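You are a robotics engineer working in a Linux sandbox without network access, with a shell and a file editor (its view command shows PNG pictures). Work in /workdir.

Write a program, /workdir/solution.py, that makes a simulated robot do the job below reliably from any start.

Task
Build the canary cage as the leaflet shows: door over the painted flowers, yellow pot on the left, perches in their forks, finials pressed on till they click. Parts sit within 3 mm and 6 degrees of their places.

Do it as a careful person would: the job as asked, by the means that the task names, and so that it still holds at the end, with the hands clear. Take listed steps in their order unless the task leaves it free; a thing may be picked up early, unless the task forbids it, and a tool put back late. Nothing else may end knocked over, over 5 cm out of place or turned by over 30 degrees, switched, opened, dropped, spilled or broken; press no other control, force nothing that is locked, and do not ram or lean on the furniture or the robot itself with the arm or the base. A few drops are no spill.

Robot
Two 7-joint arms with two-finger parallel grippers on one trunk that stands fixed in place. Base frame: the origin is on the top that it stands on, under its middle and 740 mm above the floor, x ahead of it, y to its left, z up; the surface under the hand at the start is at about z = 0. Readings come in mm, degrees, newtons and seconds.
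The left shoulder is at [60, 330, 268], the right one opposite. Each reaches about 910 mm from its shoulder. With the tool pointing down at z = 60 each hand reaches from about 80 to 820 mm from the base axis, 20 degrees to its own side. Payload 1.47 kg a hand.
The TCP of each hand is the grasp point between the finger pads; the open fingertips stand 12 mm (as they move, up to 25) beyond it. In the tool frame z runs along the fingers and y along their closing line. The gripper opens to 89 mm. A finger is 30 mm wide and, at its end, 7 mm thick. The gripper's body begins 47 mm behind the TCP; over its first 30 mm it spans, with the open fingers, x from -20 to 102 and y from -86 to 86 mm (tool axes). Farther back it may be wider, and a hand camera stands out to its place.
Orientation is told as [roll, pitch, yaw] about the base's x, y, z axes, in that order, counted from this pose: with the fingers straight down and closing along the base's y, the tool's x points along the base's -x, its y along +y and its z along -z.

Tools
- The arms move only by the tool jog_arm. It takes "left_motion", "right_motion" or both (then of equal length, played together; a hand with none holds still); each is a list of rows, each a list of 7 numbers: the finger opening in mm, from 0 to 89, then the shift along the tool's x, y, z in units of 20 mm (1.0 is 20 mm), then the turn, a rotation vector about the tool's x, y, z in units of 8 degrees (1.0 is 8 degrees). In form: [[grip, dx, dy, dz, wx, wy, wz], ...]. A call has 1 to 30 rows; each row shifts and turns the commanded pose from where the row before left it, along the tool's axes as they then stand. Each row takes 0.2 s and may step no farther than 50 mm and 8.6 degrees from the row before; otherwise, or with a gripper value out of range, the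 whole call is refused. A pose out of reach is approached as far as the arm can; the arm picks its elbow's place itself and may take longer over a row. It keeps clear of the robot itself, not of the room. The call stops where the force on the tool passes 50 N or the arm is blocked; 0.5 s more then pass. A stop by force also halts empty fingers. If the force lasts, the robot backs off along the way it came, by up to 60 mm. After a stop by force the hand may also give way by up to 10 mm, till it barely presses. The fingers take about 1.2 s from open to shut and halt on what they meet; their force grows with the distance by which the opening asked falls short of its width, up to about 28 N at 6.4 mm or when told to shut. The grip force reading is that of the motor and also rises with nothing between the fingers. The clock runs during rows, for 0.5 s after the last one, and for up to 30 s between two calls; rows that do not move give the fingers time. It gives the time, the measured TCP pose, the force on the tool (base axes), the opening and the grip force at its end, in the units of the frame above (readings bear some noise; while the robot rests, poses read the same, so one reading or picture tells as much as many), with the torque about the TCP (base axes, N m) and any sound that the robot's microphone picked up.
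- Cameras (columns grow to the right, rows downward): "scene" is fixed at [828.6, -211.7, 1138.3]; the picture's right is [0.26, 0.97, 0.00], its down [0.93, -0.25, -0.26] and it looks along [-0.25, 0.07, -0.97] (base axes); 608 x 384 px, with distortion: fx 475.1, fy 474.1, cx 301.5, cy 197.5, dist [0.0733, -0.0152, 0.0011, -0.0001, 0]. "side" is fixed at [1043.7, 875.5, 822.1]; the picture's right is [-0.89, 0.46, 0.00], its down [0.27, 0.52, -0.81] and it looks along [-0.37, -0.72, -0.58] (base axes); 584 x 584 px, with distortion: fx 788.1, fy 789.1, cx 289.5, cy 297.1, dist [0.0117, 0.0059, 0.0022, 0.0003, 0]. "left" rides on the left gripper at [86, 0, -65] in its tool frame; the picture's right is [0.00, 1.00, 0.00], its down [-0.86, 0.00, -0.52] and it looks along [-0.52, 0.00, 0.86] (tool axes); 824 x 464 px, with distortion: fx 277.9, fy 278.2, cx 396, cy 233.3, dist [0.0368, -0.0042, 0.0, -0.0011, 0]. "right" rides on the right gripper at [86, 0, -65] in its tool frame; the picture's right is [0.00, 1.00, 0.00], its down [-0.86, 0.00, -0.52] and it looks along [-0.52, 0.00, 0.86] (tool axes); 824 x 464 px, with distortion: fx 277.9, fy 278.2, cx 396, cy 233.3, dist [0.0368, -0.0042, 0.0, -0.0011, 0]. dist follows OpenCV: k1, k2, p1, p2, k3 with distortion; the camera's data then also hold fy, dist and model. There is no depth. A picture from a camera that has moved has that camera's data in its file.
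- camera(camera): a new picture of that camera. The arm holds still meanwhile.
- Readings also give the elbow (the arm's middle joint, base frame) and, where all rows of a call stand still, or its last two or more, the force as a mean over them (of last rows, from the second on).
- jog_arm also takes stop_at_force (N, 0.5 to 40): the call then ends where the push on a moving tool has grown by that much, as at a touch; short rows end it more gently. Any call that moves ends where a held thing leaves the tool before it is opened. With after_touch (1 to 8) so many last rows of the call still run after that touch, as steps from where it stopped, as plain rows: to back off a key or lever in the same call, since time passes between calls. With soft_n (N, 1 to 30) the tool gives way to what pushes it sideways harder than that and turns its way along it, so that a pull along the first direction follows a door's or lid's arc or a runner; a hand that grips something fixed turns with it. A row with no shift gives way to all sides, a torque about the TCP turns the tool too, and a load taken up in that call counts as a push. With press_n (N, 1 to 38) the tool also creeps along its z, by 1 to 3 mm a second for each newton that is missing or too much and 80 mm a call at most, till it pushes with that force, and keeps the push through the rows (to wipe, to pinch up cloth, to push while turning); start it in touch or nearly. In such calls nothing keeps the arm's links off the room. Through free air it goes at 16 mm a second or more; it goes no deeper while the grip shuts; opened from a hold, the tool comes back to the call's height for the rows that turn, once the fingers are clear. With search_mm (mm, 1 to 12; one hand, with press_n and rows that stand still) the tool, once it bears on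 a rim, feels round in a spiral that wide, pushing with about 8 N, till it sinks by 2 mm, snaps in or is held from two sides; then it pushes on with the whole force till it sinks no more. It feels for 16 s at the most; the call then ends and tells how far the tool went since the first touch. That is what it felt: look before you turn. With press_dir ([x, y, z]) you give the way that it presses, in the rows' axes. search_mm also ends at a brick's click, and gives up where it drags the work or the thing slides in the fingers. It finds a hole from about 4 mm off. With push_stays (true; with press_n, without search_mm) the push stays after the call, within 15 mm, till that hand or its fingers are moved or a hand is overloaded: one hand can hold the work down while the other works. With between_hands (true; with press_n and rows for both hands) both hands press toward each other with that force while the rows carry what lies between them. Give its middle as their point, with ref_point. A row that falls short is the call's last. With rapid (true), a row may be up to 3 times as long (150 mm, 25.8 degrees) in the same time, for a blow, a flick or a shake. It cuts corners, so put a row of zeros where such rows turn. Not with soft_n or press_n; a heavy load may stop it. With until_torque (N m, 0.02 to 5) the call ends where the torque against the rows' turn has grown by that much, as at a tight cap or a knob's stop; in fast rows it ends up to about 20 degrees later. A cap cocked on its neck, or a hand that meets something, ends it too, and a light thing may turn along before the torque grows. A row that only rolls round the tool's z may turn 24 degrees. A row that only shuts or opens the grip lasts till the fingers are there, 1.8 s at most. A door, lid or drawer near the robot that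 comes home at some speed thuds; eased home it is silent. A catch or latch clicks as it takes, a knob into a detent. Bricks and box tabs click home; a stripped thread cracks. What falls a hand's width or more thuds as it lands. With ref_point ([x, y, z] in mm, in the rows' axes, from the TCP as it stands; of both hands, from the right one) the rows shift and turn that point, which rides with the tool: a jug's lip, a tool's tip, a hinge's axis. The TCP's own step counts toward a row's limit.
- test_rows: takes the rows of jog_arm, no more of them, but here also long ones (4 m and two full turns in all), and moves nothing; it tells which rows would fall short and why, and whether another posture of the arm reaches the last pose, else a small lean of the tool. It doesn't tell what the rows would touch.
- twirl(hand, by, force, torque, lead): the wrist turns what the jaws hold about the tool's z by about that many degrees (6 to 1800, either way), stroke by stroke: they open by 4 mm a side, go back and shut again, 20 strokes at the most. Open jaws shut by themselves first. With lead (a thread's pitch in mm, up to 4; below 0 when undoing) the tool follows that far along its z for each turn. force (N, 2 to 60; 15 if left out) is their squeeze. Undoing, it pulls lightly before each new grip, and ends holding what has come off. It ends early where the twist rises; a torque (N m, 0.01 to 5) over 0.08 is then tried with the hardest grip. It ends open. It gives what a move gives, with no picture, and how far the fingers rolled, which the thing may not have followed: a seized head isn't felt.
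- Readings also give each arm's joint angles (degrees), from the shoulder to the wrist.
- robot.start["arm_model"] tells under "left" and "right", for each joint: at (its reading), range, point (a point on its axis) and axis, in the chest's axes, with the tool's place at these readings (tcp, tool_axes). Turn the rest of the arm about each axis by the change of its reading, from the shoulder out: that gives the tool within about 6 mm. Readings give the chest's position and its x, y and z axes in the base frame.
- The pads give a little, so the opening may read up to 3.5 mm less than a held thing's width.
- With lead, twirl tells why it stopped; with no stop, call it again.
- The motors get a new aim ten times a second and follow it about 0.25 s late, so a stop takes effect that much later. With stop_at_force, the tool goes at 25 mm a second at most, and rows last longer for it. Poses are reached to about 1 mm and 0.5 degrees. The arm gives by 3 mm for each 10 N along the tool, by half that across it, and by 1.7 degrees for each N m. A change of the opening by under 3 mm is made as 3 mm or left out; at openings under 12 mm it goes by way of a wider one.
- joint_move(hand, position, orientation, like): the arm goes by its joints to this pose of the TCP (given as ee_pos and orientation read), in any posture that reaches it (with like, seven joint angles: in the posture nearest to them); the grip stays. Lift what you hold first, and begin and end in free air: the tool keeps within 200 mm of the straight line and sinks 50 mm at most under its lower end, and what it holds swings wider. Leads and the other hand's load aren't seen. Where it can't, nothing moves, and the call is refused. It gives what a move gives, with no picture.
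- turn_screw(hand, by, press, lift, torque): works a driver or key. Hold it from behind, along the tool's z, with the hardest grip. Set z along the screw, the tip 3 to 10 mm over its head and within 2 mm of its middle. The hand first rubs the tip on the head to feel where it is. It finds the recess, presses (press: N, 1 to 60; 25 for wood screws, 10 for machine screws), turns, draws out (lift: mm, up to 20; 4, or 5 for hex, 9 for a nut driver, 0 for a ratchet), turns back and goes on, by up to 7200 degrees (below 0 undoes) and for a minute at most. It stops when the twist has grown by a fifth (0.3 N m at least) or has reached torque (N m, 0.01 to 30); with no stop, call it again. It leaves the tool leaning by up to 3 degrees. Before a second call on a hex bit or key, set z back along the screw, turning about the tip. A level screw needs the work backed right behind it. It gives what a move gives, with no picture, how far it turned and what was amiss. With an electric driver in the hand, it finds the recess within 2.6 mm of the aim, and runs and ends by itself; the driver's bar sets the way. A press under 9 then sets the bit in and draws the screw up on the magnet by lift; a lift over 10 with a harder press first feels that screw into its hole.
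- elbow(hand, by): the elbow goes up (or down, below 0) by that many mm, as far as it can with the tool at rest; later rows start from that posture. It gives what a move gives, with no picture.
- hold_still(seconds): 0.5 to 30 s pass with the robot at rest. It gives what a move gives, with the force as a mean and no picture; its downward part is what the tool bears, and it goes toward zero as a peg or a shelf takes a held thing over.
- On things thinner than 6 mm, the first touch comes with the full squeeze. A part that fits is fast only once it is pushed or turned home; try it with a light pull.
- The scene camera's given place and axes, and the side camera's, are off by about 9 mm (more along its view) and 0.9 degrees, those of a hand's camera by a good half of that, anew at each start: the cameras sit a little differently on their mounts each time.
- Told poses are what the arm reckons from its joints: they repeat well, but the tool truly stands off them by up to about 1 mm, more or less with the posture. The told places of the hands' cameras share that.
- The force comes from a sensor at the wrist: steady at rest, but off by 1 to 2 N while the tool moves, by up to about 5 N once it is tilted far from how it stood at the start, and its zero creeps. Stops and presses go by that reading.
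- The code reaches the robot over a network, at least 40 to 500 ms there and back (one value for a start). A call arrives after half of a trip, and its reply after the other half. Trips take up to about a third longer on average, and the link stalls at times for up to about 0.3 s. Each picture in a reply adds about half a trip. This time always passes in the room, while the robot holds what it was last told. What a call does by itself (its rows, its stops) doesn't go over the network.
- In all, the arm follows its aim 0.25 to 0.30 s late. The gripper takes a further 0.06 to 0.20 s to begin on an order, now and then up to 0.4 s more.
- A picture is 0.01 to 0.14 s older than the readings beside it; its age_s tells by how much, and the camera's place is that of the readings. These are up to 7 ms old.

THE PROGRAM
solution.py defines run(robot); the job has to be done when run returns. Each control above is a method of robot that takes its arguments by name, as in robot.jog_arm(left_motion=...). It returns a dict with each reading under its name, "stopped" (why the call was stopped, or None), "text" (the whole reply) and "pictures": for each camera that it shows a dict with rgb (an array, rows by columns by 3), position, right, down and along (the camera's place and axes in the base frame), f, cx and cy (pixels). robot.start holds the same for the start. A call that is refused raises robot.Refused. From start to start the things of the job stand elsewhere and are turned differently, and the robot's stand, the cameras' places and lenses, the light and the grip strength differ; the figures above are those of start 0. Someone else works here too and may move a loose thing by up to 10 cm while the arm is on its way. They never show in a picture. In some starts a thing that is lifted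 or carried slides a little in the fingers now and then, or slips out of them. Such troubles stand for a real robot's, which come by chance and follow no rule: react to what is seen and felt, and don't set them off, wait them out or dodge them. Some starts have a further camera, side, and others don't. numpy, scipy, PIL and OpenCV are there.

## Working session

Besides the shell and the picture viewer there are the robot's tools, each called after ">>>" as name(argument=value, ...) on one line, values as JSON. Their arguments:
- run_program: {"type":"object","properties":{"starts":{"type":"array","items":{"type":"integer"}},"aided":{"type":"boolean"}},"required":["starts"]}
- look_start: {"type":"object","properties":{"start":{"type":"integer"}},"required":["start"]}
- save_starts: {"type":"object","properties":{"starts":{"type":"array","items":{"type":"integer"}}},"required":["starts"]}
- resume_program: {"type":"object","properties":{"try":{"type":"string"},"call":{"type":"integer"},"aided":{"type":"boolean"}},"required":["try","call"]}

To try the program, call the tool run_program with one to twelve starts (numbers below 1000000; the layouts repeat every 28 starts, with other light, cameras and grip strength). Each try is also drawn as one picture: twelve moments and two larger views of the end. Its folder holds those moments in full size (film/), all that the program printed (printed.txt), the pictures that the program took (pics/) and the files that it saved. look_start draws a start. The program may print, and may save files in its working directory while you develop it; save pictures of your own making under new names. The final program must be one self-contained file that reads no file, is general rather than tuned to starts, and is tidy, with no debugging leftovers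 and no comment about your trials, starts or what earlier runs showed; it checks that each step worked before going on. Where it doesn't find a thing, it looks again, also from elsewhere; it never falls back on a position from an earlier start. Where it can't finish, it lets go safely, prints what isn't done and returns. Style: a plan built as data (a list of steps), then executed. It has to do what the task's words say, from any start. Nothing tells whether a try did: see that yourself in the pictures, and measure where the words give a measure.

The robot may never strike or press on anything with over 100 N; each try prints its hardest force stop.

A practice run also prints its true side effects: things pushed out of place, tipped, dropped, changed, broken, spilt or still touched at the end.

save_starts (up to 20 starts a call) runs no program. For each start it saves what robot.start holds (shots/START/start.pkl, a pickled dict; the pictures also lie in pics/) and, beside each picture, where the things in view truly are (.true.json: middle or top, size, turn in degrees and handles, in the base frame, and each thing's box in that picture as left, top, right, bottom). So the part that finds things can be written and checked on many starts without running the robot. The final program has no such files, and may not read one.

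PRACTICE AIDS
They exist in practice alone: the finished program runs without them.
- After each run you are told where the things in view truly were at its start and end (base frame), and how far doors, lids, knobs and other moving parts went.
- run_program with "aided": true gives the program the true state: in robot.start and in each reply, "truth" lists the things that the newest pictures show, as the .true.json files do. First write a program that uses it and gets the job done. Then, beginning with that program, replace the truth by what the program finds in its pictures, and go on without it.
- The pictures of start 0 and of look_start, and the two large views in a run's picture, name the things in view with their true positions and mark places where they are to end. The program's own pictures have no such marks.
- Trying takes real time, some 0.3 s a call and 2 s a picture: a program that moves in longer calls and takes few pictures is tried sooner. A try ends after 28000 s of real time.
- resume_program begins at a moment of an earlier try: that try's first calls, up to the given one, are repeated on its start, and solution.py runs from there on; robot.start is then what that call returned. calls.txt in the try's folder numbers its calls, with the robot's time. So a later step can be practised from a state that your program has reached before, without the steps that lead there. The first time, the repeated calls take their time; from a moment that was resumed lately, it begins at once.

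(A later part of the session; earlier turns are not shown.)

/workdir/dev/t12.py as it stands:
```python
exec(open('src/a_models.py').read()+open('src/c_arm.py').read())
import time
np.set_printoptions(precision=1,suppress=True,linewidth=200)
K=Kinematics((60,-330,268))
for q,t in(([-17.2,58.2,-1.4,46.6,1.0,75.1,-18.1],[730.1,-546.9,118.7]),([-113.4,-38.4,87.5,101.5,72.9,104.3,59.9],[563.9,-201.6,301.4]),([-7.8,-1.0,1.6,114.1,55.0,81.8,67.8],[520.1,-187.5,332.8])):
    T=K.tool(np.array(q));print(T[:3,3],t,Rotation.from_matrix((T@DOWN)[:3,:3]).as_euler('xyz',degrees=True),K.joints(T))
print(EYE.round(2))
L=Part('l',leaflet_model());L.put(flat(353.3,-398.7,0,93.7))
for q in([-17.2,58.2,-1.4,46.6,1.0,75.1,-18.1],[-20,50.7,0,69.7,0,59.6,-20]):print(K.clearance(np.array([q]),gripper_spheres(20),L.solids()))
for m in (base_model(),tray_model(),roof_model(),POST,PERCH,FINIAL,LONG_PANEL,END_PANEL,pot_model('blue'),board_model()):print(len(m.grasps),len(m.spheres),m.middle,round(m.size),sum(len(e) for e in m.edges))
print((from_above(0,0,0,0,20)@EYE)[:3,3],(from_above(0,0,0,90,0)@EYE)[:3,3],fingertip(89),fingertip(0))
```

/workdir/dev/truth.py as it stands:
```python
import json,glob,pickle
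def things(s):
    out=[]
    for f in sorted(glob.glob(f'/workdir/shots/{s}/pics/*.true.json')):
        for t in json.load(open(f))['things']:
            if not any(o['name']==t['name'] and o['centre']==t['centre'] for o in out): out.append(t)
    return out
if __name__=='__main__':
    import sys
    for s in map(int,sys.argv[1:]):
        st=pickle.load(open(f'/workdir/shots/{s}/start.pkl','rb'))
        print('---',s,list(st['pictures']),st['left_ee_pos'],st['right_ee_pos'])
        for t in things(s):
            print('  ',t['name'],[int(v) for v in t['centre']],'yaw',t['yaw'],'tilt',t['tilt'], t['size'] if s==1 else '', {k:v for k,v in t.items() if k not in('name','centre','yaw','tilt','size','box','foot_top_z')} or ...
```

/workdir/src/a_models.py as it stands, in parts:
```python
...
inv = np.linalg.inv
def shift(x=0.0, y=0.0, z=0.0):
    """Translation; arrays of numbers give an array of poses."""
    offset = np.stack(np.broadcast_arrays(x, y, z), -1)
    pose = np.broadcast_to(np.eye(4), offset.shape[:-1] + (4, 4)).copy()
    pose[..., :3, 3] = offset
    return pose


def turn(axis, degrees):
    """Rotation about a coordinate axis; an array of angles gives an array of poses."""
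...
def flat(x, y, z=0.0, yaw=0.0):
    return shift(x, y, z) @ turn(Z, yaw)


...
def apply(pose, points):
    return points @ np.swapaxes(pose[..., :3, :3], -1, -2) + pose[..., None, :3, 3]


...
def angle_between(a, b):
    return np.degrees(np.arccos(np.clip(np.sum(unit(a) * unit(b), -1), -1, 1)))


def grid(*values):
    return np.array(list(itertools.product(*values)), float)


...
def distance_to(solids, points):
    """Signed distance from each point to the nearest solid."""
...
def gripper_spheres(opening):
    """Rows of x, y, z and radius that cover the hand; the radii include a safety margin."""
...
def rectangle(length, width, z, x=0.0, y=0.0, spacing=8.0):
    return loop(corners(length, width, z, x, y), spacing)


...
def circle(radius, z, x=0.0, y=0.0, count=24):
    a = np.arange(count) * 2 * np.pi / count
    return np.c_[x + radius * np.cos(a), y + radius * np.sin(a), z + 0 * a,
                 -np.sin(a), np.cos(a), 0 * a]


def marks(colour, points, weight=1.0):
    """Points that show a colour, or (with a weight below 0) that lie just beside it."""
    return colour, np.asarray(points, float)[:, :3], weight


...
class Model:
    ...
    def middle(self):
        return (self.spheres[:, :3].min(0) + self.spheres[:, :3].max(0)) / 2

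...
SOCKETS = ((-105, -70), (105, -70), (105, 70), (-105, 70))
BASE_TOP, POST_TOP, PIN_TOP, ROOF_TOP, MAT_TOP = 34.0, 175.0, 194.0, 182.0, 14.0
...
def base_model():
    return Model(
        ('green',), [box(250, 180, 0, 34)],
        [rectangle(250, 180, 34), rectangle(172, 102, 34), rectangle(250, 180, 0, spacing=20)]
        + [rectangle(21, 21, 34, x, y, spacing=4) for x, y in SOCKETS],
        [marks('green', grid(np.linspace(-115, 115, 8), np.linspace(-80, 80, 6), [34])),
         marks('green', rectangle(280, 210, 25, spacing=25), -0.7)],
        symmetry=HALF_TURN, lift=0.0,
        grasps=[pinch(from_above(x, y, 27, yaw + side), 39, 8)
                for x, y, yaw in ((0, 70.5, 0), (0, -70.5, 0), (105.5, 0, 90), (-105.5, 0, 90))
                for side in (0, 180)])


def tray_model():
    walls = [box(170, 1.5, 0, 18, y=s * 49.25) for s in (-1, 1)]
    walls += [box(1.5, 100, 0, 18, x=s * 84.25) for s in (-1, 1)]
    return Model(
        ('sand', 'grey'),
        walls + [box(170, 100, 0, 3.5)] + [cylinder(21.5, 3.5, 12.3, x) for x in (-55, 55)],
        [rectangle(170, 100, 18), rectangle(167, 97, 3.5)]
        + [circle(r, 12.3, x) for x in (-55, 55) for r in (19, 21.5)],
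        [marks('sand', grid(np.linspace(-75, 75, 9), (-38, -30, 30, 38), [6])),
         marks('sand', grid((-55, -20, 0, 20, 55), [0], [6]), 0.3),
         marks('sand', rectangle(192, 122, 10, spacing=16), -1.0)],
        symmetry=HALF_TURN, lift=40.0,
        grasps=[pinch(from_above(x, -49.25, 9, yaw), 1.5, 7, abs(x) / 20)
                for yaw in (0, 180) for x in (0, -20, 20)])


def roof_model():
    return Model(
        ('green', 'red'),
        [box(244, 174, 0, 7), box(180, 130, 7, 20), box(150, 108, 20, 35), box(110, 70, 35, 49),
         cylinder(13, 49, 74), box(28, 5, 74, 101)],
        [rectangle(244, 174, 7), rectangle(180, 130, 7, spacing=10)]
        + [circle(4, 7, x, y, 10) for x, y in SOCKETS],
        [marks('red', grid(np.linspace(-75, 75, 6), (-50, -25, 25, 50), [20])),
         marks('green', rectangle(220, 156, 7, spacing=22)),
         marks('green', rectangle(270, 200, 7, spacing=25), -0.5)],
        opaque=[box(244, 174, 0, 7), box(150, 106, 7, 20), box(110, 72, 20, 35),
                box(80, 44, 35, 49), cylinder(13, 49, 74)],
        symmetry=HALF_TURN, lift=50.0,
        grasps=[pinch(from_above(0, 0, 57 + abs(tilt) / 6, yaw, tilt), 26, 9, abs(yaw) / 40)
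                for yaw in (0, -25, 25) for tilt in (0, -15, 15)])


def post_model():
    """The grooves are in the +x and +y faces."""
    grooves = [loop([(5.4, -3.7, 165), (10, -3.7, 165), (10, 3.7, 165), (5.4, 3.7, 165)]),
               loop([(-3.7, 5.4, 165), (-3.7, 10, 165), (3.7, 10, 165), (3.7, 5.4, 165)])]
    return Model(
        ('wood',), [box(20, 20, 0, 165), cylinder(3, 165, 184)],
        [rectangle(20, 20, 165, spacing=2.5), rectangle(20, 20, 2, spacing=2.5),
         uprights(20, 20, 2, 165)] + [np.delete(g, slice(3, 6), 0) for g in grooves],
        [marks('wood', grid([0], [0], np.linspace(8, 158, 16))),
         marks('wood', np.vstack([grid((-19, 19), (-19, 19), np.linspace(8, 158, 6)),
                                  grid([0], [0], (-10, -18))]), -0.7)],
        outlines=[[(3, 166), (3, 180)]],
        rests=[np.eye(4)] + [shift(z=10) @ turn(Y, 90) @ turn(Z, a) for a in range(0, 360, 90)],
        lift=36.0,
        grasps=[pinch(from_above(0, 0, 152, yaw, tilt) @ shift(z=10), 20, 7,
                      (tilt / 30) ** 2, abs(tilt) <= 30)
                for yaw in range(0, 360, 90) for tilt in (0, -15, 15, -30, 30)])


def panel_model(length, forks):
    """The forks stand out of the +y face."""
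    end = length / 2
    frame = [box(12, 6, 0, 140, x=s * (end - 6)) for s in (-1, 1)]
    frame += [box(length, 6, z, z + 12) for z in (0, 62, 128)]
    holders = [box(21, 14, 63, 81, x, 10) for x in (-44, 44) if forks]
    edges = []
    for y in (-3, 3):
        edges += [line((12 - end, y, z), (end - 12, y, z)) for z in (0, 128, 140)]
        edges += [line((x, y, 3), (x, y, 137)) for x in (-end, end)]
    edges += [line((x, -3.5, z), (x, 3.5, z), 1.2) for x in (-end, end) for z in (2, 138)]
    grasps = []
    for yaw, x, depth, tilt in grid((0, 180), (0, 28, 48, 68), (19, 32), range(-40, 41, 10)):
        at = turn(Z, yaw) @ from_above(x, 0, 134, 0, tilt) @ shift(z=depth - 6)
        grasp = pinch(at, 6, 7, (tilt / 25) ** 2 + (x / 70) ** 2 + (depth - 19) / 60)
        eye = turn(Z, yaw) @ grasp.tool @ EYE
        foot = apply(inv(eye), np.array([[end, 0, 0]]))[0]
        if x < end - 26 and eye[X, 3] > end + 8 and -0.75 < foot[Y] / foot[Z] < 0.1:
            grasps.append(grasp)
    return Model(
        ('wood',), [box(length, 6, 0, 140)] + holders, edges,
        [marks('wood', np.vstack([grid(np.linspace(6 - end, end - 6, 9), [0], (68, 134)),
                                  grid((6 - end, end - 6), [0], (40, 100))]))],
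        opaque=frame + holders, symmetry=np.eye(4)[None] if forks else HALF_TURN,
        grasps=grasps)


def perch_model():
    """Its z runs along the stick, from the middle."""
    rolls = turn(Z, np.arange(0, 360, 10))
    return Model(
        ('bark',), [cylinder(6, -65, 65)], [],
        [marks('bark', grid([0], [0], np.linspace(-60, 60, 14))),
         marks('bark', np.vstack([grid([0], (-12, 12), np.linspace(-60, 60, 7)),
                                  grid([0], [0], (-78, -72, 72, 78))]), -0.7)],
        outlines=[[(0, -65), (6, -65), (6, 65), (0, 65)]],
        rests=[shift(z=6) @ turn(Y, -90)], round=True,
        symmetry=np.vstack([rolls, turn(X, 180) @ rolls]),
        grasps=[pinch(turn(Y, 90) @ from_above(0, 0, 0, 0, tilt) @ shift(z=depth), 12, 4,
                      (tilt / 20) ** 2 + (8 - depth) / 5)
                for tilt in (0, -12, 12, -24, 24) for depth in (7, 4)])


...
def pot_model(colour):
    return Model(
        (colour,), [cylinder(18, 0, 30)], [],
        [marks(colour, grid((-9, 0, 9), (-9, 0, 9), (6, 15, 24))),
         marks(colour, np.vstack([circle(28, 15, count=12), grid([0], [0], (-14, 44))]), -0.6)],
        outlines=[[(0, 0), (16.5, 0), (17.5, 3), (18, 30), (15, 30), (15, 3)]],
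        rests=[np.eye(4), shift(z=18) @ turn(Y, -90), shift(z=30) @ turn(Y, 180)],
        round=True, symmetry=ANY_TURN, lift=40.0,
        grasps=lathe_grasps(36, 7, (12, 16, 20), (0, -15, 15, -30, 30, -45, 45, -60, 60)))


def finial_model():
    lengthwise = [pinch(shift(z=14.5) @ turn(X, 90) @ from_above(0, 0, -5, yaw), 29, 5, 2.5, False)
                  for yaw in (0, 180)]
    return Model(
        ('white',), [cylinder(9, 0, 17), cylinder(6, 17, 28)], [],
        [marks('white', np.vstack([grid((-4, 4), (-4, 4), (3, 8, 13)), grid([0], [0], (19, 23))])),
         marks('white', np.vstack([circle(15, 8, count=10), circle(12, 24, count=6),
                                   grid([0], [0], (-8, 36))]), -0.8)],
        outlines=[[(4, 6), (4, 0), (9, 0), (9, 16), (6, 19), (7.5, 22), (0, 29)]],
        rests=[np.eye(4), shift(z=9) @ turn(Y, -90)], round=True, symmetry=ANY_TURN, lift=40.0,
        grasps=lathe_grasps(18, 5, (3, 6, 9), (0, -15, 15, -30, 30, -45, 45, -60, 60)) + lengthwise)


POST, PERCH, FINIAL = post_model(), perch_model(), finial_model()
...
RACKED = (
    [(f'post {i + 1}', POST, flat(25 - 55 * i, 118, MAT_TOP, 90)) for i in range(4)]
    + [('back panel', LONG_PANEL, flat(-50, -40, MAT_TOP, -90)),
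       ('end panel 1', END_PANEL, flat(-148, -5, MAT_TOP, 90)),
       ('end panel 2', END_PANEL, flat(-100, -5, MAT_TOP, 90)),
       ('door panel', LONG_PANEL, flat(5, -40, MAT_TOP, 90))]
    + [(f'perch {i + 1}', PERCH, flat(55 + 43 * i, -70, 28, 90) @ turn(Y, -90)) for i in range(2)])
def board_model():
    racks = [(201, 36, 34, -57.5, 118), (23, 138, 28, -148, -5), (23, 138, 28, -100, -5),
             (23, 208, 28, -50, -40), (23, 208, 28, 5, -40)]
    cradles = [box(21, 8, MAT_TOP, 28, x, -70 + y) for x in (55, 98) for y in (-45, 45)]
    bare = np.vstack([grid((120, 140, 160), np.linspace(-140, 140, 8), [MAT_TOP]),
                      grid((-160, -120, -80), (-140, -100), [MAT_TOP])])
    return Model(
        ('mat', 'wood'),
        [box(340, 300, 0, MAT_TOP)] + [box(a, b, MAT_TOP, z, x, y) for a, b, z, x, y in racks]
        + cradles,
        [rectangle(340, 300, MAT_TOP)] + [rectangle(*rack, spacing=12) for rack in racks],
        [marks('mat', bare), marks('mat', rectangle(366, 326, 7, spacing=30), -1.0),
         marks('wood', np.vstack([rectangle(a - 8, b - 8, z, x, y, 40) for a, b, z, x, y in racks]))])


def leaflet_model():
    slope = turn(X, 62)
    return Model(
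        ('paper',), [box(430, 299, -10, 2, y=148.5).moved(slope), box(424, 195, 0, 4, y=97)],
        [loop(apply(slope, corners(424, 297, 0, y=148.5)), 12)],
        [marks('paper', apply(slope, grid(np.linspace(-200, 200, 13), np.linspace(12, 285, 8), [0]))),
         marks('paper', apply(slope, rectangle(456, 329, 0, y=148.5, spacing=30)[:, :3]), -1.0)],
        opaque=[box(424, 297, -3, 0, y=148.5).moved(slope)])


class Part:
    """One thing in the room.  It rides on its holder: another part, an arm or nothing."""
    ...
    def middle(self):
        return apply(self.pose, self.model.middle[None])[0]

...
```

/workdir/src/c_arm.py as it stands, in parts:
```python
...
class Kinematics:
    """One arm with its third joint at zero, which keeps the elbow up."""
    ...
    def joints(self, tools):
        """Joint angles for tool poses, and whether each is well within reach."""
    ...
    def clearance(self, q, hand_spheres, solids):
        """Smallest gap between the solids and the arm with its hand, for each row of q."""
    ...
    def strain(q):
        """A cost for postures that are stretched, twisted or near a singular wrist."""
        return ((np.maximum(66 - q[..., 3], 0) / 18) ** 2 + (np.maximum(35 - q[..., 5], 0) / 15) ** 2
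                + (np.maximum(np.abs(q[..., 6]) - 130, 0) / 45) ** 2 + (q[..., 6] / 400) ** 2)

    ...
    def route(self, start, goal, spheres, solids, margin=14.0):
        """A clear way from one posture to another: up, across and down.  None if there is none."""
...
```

```bash
cd /workdir && python - <<'E'
import re
s=open('src/a_models.py').read()
s=s.replace('''def marks(colour, points, weight=1.0):
    """Points that show a colour, or (with a weight below 0) that lie just beside it."""
    return colour, np.asarray(points, float)[:, :3], weight
''','''def marks(colour, weight, *groups):
    """Points that show a colour, or (with a weight below 0) that lie just beside it."""
    return colour, weight, np.vstack([points[:, :3] for points in groups])
''')
rep=[
("marks('green', grid(np.linspace(-115, 115, 8), np.linspace(-80, 80, 6), [34]))","marks('green', 1, grid(np.linspace(-115, 115, 8), np.linspace(-80, 80, 6), [34]))"),
("marks('green', rectangle(280, 210, 25, spacing=25), -0.7)","marks('green', -0.7, rectangle(280, 210, 25, spacing=25))"),
("marks('sand', grid(np.linspace(-75, 75, 9), (-38, -30, 30, 38), [6])),\n         marks('sand', grid((-55, -20, 0, 20, 55), [0], [6]), 0.3),","marks('sand', 1, grid(np.linspace(-75, 75, 9), (-38, -30, 30, 38), [6]),\n               grid((-55, -20, 0, 20, 55), (-8, 8), [6])),"),
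("marks('sand', rectangle(192, 122, 10, spacing=16), -1.0)","marks('sand', -1, rectangle(192, 122, 10, spacing=16))"),
("marks('red', grid(","marks('red', 0.5, grid("),
("marks('green', rectangle(220, 156, 7, spacing=22))","marks('green', 0.5, rectangle(220, 156, 7, spacing=22))"),
("marks('green', rectangle(270, 200, 7, spacing=25), -0.5)","marks('green', -0.4, rectangle(270, 200, 7, spacing=25))"),
("marks('wood', grid([0], [0], np.linspace(8, 158, 16)))","marks('wood', 1, grid([0], [0], np.linspace(8, 158, 16)))"),
("marks('wood', np.vstack([grid((-19, 19), (-19, 19), np.linspace(8, 158, 6)),\n                                  grid([0], [0], (-10, -18))]), -0.7)","marks('wood', -0.7, grid((-19, 19), (-19, 19), np.linspace(8, 158, 6)),\n               grid([0], [0], (-10, -18)))"),
("marks('wood', np.vstack([grid(np.linspace(6 - end, end - 6, 9), [0], (68, 134)),\n                                  grid((6 - end, end - 6), [0], (40, 100))]))","marks('wood', 1, grid(np.linspace(6 - end, end - 6, 9), [0], (68, 134)),\n               grid((6 - end, end - 6), [0], (40, 100)))"),
("marks('bark', grid([0], [0], np.linspace(-60, 60, 14)))","marks('bark', 1, grid([0], [0], np.linspace(-60, 60, 14)))"),
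("marks('bark', np.vstack([grid([0], (-12, 12), np.linspace(-60, 60, 7)),\n                                  grid([0], [0], (-78, -72, 72, 78))]), -0.7)","marks('bark', -0.7, grid([0], (-12, 12), np.linspace(-60, 60, 7)),\n               grid([0], [0], (-78, -72, 72, 78)))"),
("marks(colour, grid((-9","marks(colour, 1, grid((-9"),
("marks(colour, np.vstack([circle(28, 15, count=12), grid([0], [0], (-14, 44))]), -0.6)","marks(colour, -0.6, circle(28, 15, count=12), grid([0], [0], (-14, 44)))"),
("marks('white', np.vstack([grid((-4, 4), (-4, 4), (3, 8, 13)), grid([0], [0], (19, 23))]))","marks('white', 1, grid((-4, 4), (-4, 4), (3, 8, 13)), grid([0], [0], (19, 23)))"),
("marks('white', np.vstack([circle(15, 8, count=10), circle(12, 24, count=6),\n                                   grid([0], [0], (-8, 36))]), -0.8)","marks('white', -0.8, circle(15, 8, count=10), circle(12, 24, count=6),\n               grid([0], [0], (-8, 36)))"),
("marks('mat', bare), marks('mat', rectangle(366, 326, 7, spacing=30), -1.0)","marks('mat', 0.6, bare), marks('mat', -0.6, rectangle(366, 326, 7, spacing=30))"),
("marks('wood', np.vstack([rectangle(a - 8, b - 8, z, x, y, 40) for a, b, z, x, y in racks]))","marks('wood', 0.4, *[rectangle(a - 8, b - 8, z, x, y, 40) for a, b, z, x, y in racks])"),
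("marks('paper', apply(slope, grid(np.linspace(-200, 200, 13), np.linspace(12, 285, 8), [0])))","marks('paper', 1, apply(slope, grid(range(-200, 201, 40), range(12, 290, 39), [0])))"),
("marks('paper', apply(slope, rectangle(456, 329, 0, y=148.5, spacing=30)[:, :3]), -1.0)","marks('paper', -1, apply(slope, rectangle(456, 329, 0, y=148.5, spacing=30)[:, :3]))"),
]
for a,b in rep:
    assert a in s,a
    s=s.replace(a,b)
open('src/a_models.py','w').write(s)
E
python dev/t12.py
```

```text
[ 730.1 -546.2  118.6] [730.1, -546.9, 118.7] [  0.2   0.  179.9] (array([-17.8,  58.2,  -0. ,  46.6,  -0.2,  75.1, -17.7]), np.True_)
[ 563.9 -201.2  301.3] [563.9, -201.6, 301.4] [  0.4 -40.3  89.6] (array([ -2. ,   6.2,  -0. , 104.9,  41.9,  75.4,  74.9]), np.True_)
[ 519.9 -187.6  332.2] [520.1, -187.5, 332.8] [  0.5 -54.6  89.6] (array([ -6.2,  -1. ,  -0. , 114.1,  55. ,  81.8,  67.8]), np.True_)
[[  0.   -0.9  -0.5  86. ]
 [  1.    0.    0.    0. ]
 [  0.   -0.5   0.9 -65. ]
 [  0.    0.    0.    1. ]]
[-7.5]
[11.8]
8 88 [ 0.  0. 17.] 305 294
6 132 [0. 0. 9.] 198 226
9 253 [ 0.  0. 51.] 314 204
20 10 [ 0.   0.  95.5] 197 162
10 7 [0. 0. 0.] 131 0
141 8 [ 0.   0.  15.5] 33 0
52 88 [ 0.  5. 70.] 241 210
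34 56 [ 0.  0. 70.] 188 156
139 4 [ 0.  0. 15.] 41 0
0 328 [ 0.   0.  15.5] 452 332
[58.6 -0.  90.5] [ 0. 86. 65.] 11.968927622589938 24.218639865002146
```

```bash
cd /workdir && python - <<'E'
s=open('src/a_models.py').read()
s=s.replace("""        if x < end - 26 and eye[X, 3] > end + 8 and -0.75 < foot[Y] / foot[Z] < 0.1:
""","""        on_pads = x < end - 26 and depth + abs(tilt) / 2.5 < 45
        if on_pads and eye[X, 3] > end + 8 and -0.75 < foot[Y] / foot[Z] < 0.1:
""")
open('src/a_models.py','w').write(s)
E
cat > src/d_plan.py <<'E'


# ------------------------------------------------------------------------------------ planning

BACK_OFF = 55.0         # how far the open hand stands off a grasp before and after it
LEG_COST = 3.0
REST_SPOTS = ((-132, -118), (135, 20), (135, -110), (130, 110))     # bare places of the kit board


@dataclass
class Seat:
    """A place for a part, and how the part goes in: straight down."""
    holder: Part
    local: np.ndarray
    depth: float                # it is home when it has sunk this far below the rim
    hover: float                # where it is measured, above home
    short: float = 0.0          # the fingers may have to let go this far above home
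    final: bool = True

    @property
    def pose(self):
        return self.holder.pose @ self.local


@dataclass
class Leg:
    """One carry: an arm takes the part, seen as lying at `source`, and puts it on a seat."""
    arm: object
    grasp: Grasp
    source: np.ndarray
    seat: Seat
    goal: np.ndarray


def stances(arm, model, pose, grasps, rise, solids):
    """How well an arm can hold a part at a pose, having come or going up by `rise`.

    Gives a cost for each grasp and each of the part's symmetries; it is infinite where the
    arm does not reach or the hand does not fit.
    """
    tools = pose @ model.symmetry @ np.array([g.tool for g in grasps])[:, None]
    cost = (angle_between(tools[..., :3, Z], np.array([0, 0, -1.0])) / 40) ** 2
    cost[cost > 2.4] = np.inf
    postures = []
    for poses in (shift(z=rise) @ tools, tools, tools @ shift(z=-BACK_OFF)):
        alive = np.isfinite(cost)
        q = np.zeros(cost.shape + (7,))
        q[alive], reached = arm.joints(poses[alive])
        cost[alive] += np.where(reached, arm.strain(q[alive]) / 2, np.inf)
        postures.append(q)
    lifted, at, backed = postures
    cost[np.maximum(np.abs(lifted - at), np.abs(backed - at)).max(-1) > 60] = np.inf
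    openings = np.array([g.opening for g in grasps])[:, None]
    for opening in np.unique(openings):
        for q, tightness in ((at, 1.0), ((at + backed) / 2, 0.3), (backed, 0), (lifted, 0)):
            alive = np.isfinite(cost) & (openings == opening)
            gap = arm.clearance(q[alive], gripper_spheres(opening), solids)
            cost[alive] += np.where(gap > 0, tightness * np.exp(-np.maximum(gap, 0) / 2), np.inf)
    return cost


def loaded_spheres(model, in_hand, width):
    """The spheres of a hand that holds a part."""
    load = np.c_[apply(in_hand, model.spheres[:, :3]), model.spheres[:, 3]]
    return np.vstack([gripper_spheres(width), load])


def rest_seats(model, board, spot):
    """Ways to set a part down on the way, so that it can be taken anew."""
    yaws = range(0, 360, 45)
    if model is POST:
        rests = [turn(Z, yaw) for yaw in yaws]
    elif model.round:
        lying = [rest for rest in model.rests if rest[Z, Z] < 0.5 and rest[Z, Z] > -0.5]
        rests = [rest for rest in model.rests if rest[Z, Z] > 0.5]
        rests += [turn(Z, yaw) @ rest for rest in lying for yaw in yaws]
    else:
        rests = []
    return [Seat(board, shift(*spot, MAT_TOP) @ rest, 0, 30, 3.5 * (model is FINIAL), final=False)
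            for rest in rests]


def plan_leg(arms, part, seat, board, solids):
    """The first carry of the cheapest chain of up to three that brings a part to its seat."""
    model, grasps = part.model, part.model.grasps
    own = np.array([g.cost for g in grasps])

    def table(pose, rise):
        return np.array([stances(arm, model, pose, grasps, rise, solids) for arm in arms])

    def putting(stop):
        costs = table(shift(z=stop.short) @ stop.pose, stop.hover - stop.short)
        if stop.final:
            costs[:, [not g.steady for g in grasps]] = np.inf
        return costs

    def carry(take, put):
        return take.min(2) + put.min(2) + own + LEG_COST

    def feasible(choices):
        """The cheapest of (cost of the rest, seat, table) that has a clear way through the air."""
        totals = np.array([carry(here, put) + rest for rest, _, put in choices])
        for index in np.argsort(totals, axis=None)[:12]:
            c, a, g = np.unravel_index(index, totals.shape)
            if np.isfinite(totals[c, a, g]):
                _, stop, put = choices[c]
                leg = Leg(arms[a], grasps[g], part.pose @ model.symmetry[here[a, g].argmin()],
                          stop, stop.pose @ model.symmetry[put[a, g].argmin()])
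                ends = np.array([shift(z=model.lift) @ leg.source, shift(z=stop.hover) @ leg.goal])
                start, end = leg.arm.joints(ends @ leg.grasp.tool)[0]
                spheres = loaded_spheres(model, inv(leg.grasp.tool), leg.grasp.width)
                if leg.arm.route(start, end, spheres, solids) is not None:
                    return leg, totals[c, a, g]
        return None, np.inf

    here, home = table(part.pose, model.lift), putting(seat)
    best, best_cost = feasible([(0.0, seat, home)])
    for spot in REST_SPOTS if np.isfinite(here).any() and np.isfinite(home).any() else ():
        if best_cost < 2 * LEG_COST + 2:
            break
        stops = [stop for stop in rest_seats(model, board, spot) if is_free(model, stop.pose, solids)]
        if not stops:
            continue
        puts = [putting(stop) for stop in stops]
        takes = [table(stop.pose, model.lift) for stop in stops]
        last = [carry(take, home).min() for take in takes]
        rest = [min(direct, min(carry(take, put).min() + more for put, more in zip(puts, last)))
                for take, direct in zip(takes, last)]
        leg, cost = feasible(list(zip(rest, stops, puts)))
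        if cost < best_cost:
            best, best_cost = leg, cost
        if leg is not None:
            break
    return best


def is_free(model, pose, solids):
    """Whether a part could stand at a pose with room round it."""
    points = apply(pose, model.spheres[:, :3])
    points[:, Z] = np.maximum(points[:, Z], MAT_TOP + 9)
    beside = [s for s in solids if s.pose[Z, 3] + s.half[Z] > MAT_TOP + 2]
    return np.all(distance_to(beside, points) > model.spheres[:, 3] + 6)
E
cat > dev/world.py <<'E'
import sys;sys.path.insert(0,'/workdir/dev')
from truth import things
import time
np.set_printoptions(precision=1,suppress=True,linewidth=200)
def truth_world(s):
    T=things(s);g=lambda n:[t for t in T if t['name']==n]
    P={}
    def add(n,m,pose,holder=None):
        p=P[n]=Part(n,m);p.put(pose,holder);return p
    b=g('cage base')[0];add('base',base_model(),flat(*b['centre'][:2],0,b['yaw']))
    d=g('door panel')[0];board=add('board',board_model(),flat(*d['centre'][:2],0,d['yaw']-90)@shift(0,40))
    for n,m,l in RACKED:add(n,m,board.pose@l,board)
    for n,k,m in(('tray','floor tray',tray_model()),('roof','cage roof',roof_model())):
        t=g(k)[0];add(n,m,flat(*t['centre'][:2],t['foot_top_z'][0],t['yaw']))
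    for n,k,m,r in(('yellow pot','seed pot',pot_model('yellow'),18),('blue pot','water pot',pot_model('blue'),18),('finial 1','finial',FINIAL,9)):
        if not g(k): continue
        t=g(k)[0];h=m.middle[2]
        add(n,m,shift(*t['centre'])@turn(Z,t['yaw'])@turn(Y,-90 if t['tilt']>60 else 0)@shift(z=-h))
    add('leaflet',leaflet_model(),flat(353,-399,0,93) if s!=1 else flat(600,-480,0,-60))
    return P
E
cat > dev/t13.py <<'E'
exec(''.join(open(f'src/{f}.py').read() for f in('a_models','c_arm','d_plan'))+open('dev/world.py').read())
arms=[Kinematics((60,330,268)),Kinematics((60,-330,268))];arms[0].n='L';arms[1].n='R'
for s in map(int,sys.argv[1:]):
    P=truth_world(s);B=P['base'];t0=time.time()
    steps=[('tray',Seat(B,shift(z=24),10,25,3)),('yellow pot',Seat(B,shift(-55,0,27.5),9,24)),('blue pot',Seat(B,shift(55,0,27.5),9,24))]
    steps+=[(f'post {i+1}',Seat(B,flat(*SOCKETS[i],10,90*i),24,38)) for i in range(4)]
    steps+=[('back panel',Seat(B,flat(0,70,34,180),141,168)),('end panel 1',Seat(B,flat(-105,0,34,90),141,168)),('end panel 2',Seat(B,flat(105,0,34,90),141,168)),('door panel',Seat(B,flat(0,-70,34,0),141,168))]
    steps+=[(f'perch {i+1}',Seat(B,flat(x,0,107,90)@turn(Y,-90),8,88)) for i,x in enumerate((-44,44))]
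    steps+=[('roof',Seat(B,shift(z=175),19,34))]
    steps+=[('finial 1',Seat(B,shift(*SOCKETS[i],182),12,26,6)) for i in range(4)]
    out=[]
    for n,seat in steps:
        if n not in P: continue
        p=P[n];o=n[0]+n[-1]+':';old=p.pose
        for k in range(4):
            solids=[x for q in P.values() if q is not p for x in q.solids()]
            leg=plan_leg(arms,p,seat,P['board'],solids)
            if leg is None: o+='FAIL';p.put(seat.pose,B);break
            tl=lambda T:int(round(angle_between((T@leg.grasp.tool)[:3,2],np.array([0,0,-1.]))))
            o+=f'{leg.arm.n}{tl(leg.source)}'+(f'/{tl(leg.goal)}' if tl(leg.goal)!=tl(leg.source) else '')
            p.put(leg.goal,leg.seat.holder)
            if leg.seat.final:break
        if n.startswith('fin'):p.put(old)
        out.append(o)
    print(s,' '.join(out),'%.0fs'%(time.time()-t0),flush=True)
E
export OMP_NUM_THREADS=1; (timeout 500 python dev/t13.py 4 0 21 1 > /tmp/a.txt 2>&1 & timeout 500 python dev/t13.py 9 26 16 5 >/tmp/b.txt 2>&1; wait); cat /tmp/a.txt /tmp/b.txt
```

```text
4 ty:R0 yt:L15 bt:L0 p1:L0R0 p2:L15 p3:L0 p4:R15 bl:R0 e1:R0 e2:R0 dl:R0 p1:R12/16 p2:R20/10 rf:R0 f1:R15 f1:R15 f1:R15 f1:R15 8s
0 ty:R0 yt:L15 bt:L30L45 p1:L15 p2:R30 p3:L15 p4:L0 bl:R0 e1:R0 e2:R10 dl:R10 p1:R12/16 p2:L12/16 rf:R0 f1:R15/0R45 f1:R15/0R45 f1:R15/0L45 f1:R15/0R60/30 28s
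21 ty:R0 yt:L15 bt:L30 p1:L0 p2:R30 p3:R15 p4:L30 bl:FAIL e1:R10 e2:R0 dl:R0 p1:R12/16 p2:R20/10 rf:R0 f1:FAIL f1:FAIL f1:FAIL f1:FAIL 5s
1 ty:R0 yt:R15 bt:L15 p1:R0 p2:R0 p3:R0 p4:R0 bl:R0 e1:L0 e2:R0 dl:L0 p1:L10 p2:R0/10 rf:FAIL f1:R21/15L45 f1:R21/15L45 f1:R21/15R45 f1:R21/15L45 25s
9 ty:R0 yt:L15 bt:FAIL p1:L15 p2:L0 p3:L15 p4:R15 bl:R0 e1:R10 e2:R0 dl:R0 p1:R12/16 p2:L12/16 rf:R0 f1:R0L45 f1:R0R45 f1:R0R45 f1:R0R45 27s
26 ty:R0 yt:L30 bt:L15 p1:R30 p2:L0 p3:R15 p4:R15 bl:R0 e1:FAIL e2:R0 dl:R0 p1:R0/10 p2:R10 rf:R0 f1:R15/0L45 f1:R15/0R45 f1:R15/0R45 f1:R15/0R45 29s
16 ty:R0 yt:L15 bt:L30 p1:L15 p2:R15 p3:R15 p4:L0 bl:R0 e1:R0 e2:R20 dl:R10 p1:R12/16 p2:R20/10 rf:R0 f1:R15/0R45 f1:R15/0R45 f1:R15/0R60/30R15 f1:R15/0R45 26s
5 ty:R0 yt:L15 bt:L15/21L45 p1:L0R0 p2:L15 p3:L0 p4:R15 bl:R0 e1:R0 e2:R0 dl:R0 p1:R12/16 p2:R20/10 rf:R0 f1:R0 f1:R0 f1:R0 f1:R0 11s
```

```bash
cd /workdir && cat > dev/t14.py <<'E'
exec(''.join(open(f'src/{f}.py').read() for f in('a_models','c_arm','d_plan'))+open('dev/world.py').read())
arms=[Kinematics((60,330,268)),Kinematics((60,-330,268))]
for s in range(28):
    t=[t for t in things(s) if t['name']=='finial']
    print(s,[(x['centre'],x['yaw'],x['tilt'],round(np.hypot(x['centre'][0]-60,x['centre'][1]+330))) for x in t],end='; ')
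print()
P=truth_world(9)
for n,a,pos,r in(('blue pot',0,(778,271),18),('finial 1',1,(748,-552),9),('finial 1',1,(775,-600),9)):
    p=P[n];solids=[x for q in P.values() if q is not p and q.name not in('tray','roof') for x in q.solids()]
    for yaw in range(0,360,30):
        pose=flat(*pos,r,yaw)@turn(Y,90)@shift(z=-15)
        c=stances(arms[a],p.model,pose,p.model.grasps,40,solids)
        ok=np.isfinite(c.min(1));st=np.array([g.steady for g in p.model.grasps])
        print(n,pos,yaw,'n',ok.sum(),'steady',(ok&st).sum(),'best %.1f'%(c.min(1)+[g.cost for g in p.model.grasps]).min())
E
python dev/t14.py
```

```text
0 [([732.0, -565.0, 23.0], -138.0, 90, 712)]; 1 [([830.0, -150.0, 23.0], 117.0, 86, 791)]; 2 [([683.0, -540.0, 29.0], 92.0, 0, 657)]; 3 [([700.0, -561.0, 22.0], -43.0, 90, 680)]; 4 [([748.0, -552.0, 15.0], 22.0, 0, 723)]; 5 [([687.0, -552.0, 29.0], 92.0, 0, 665)]; 6 [([711.0, -545.0, 29.0], 91.0, 0, 686)]; 7 [([707.0, -560.0, 29.0], 86.0, 0, 687)]; 8 [([705.0, -540.0, 29.0], 90.0, 0, 678)]; 9 [([685.0, -554.0, 23.0], 169.0, 90, 664)]; 10 [([758.0, -530.0, 8.0], 38.0, 90, 726)]; 11 [([705.0, -532.0, 29.0], 93.0, 0, 676)]; 12 [([674.0, -543.0, 23.0], 142.0, 90, 650)]; 13 [([709.0, -524.0, 29.0], 85.0, 0, 677)]; 14 [([730.0, -551.0, 23.0], -3.0, 90, 706)]; 15 [([713.0, -517.0, 29.0], 97.0, 0, 679)]; 16 [([701.0, -574.0, 23.0], -163.0, 90, 686)]; 17 [([735.0, -539.0, 23.0], 107.0, 90, 707)]; 18 [([715.0, -471.0, 29.0], 91.0, 0, 670)]; 19 [([688.0, -534.0, 23.0], 134.0, 90, 660)]; 20 [([685.0, -523.0, 23.0], 43.0, 90, 654)]; 21 [([774.0, -516.0, 8.0], -114.0, 90, 738)]; 22 [([682.0, -511.0, 29.0], 85.0, 0, 648)]; 23 [([710.0, -546.0, 29.0], 92.0, 0, 685)]; 24 [([705.0, -540.0, 29.0], 90.0, 0, 678)]; 25 [([737.0, -536.0, 23.0], -95.0, 90, 708)]; 26 [([717.0, -548.0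, 23.0], -179.0, 90, 692)]; 27 [([705.0, -540.0, 29.0], 90.0, 0, 678)]; 
blue pot (778, 271) 0 n 3 steady 0 best 1.3
blue pot (778, 271) 30 n 8 steady 0 best 1.1
blue pot (778, 271) 60 n 8 steady 0 best 1.7
blue pot (778, 271) 90 n 22 steady 6 best 2.4
blue pot (778, 271) 120 n 56 steady 24 best 1.5
blue pot (778, 271) 150 n 61 steady 25 best 1.1
blue pot (778, 271) 180 n 9 steady 0 best 1.4
blue pot (778, 271) 210 n 26 steady 3 best 1.1
blue pot (778, 271) 240 n 35 steady 13 best 1.5
blue pot (778, 271) 270 n 6 steady 0 best 2.4
blue pot (778, 271) 300 n 6 steady 0 best 1.5
blue pot (778, 271) 330 n 6 steady 0 best 1.1
finial 1 (748, -552) 0 n 2 steady 0 best 1.7
finial 1 (748, -552) 30 n 0 steady 0 best inf
finial 1 (748, -552) 60 n 2 steady 0 best 3.4
finial 1 (748, -552) 90 n 8 steady 0 best 2.4
finial 1 (748, -552) 120 n 27 steady 9 best 1.6
finial 1 (748, -552) 150 n 14 steady 6 best 2.0
finial 1 (748, -552) 180 n 26 steady 6 best 2.1
finial 1 (748, -552) 210 n 27 steady 9 best 1.6
finial 1 (748, -552) 240 n 8 steady 0 best 2.4
finial 1 (748, -552) 270 n 2 steady 0 best 3.4
finial 1 (748, -552) 300 n 2 steady 0 best 2.2
finial 1 (748, -552) 330 n 2 steady 0 best 1.7
finial 1 (775, -600) 0 n 0 steady 0 best inf
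finial 1 (775, -600) 30 n 0 steady 0 best inf
finial 1 (775, -600) 60 n 0 steady 0 best inf
finial 1 (775, -600) 90 n 0 steady 0 best inf
finial 1 (775, -600) 120 n 4 steady 2 best 5.3
finial 1 (775, -600) 150 n 2 steady 0 best 4.6
finial 1 (775, -600) 180 n 5 steady 5 best 4.7
finial 1 (775, -600) 210 n 1 steady 1 best 4.2
finial 1 (775, -600) 240 n 0 steady 0 best inf
finial 1 (775, -600) 270 n 0 steady 0 best inf
finial 1 (775, -600) 300 n 0 steady 0 best inf
finial 1 (775, -600) 330 n 0 steady 0 best inf
```

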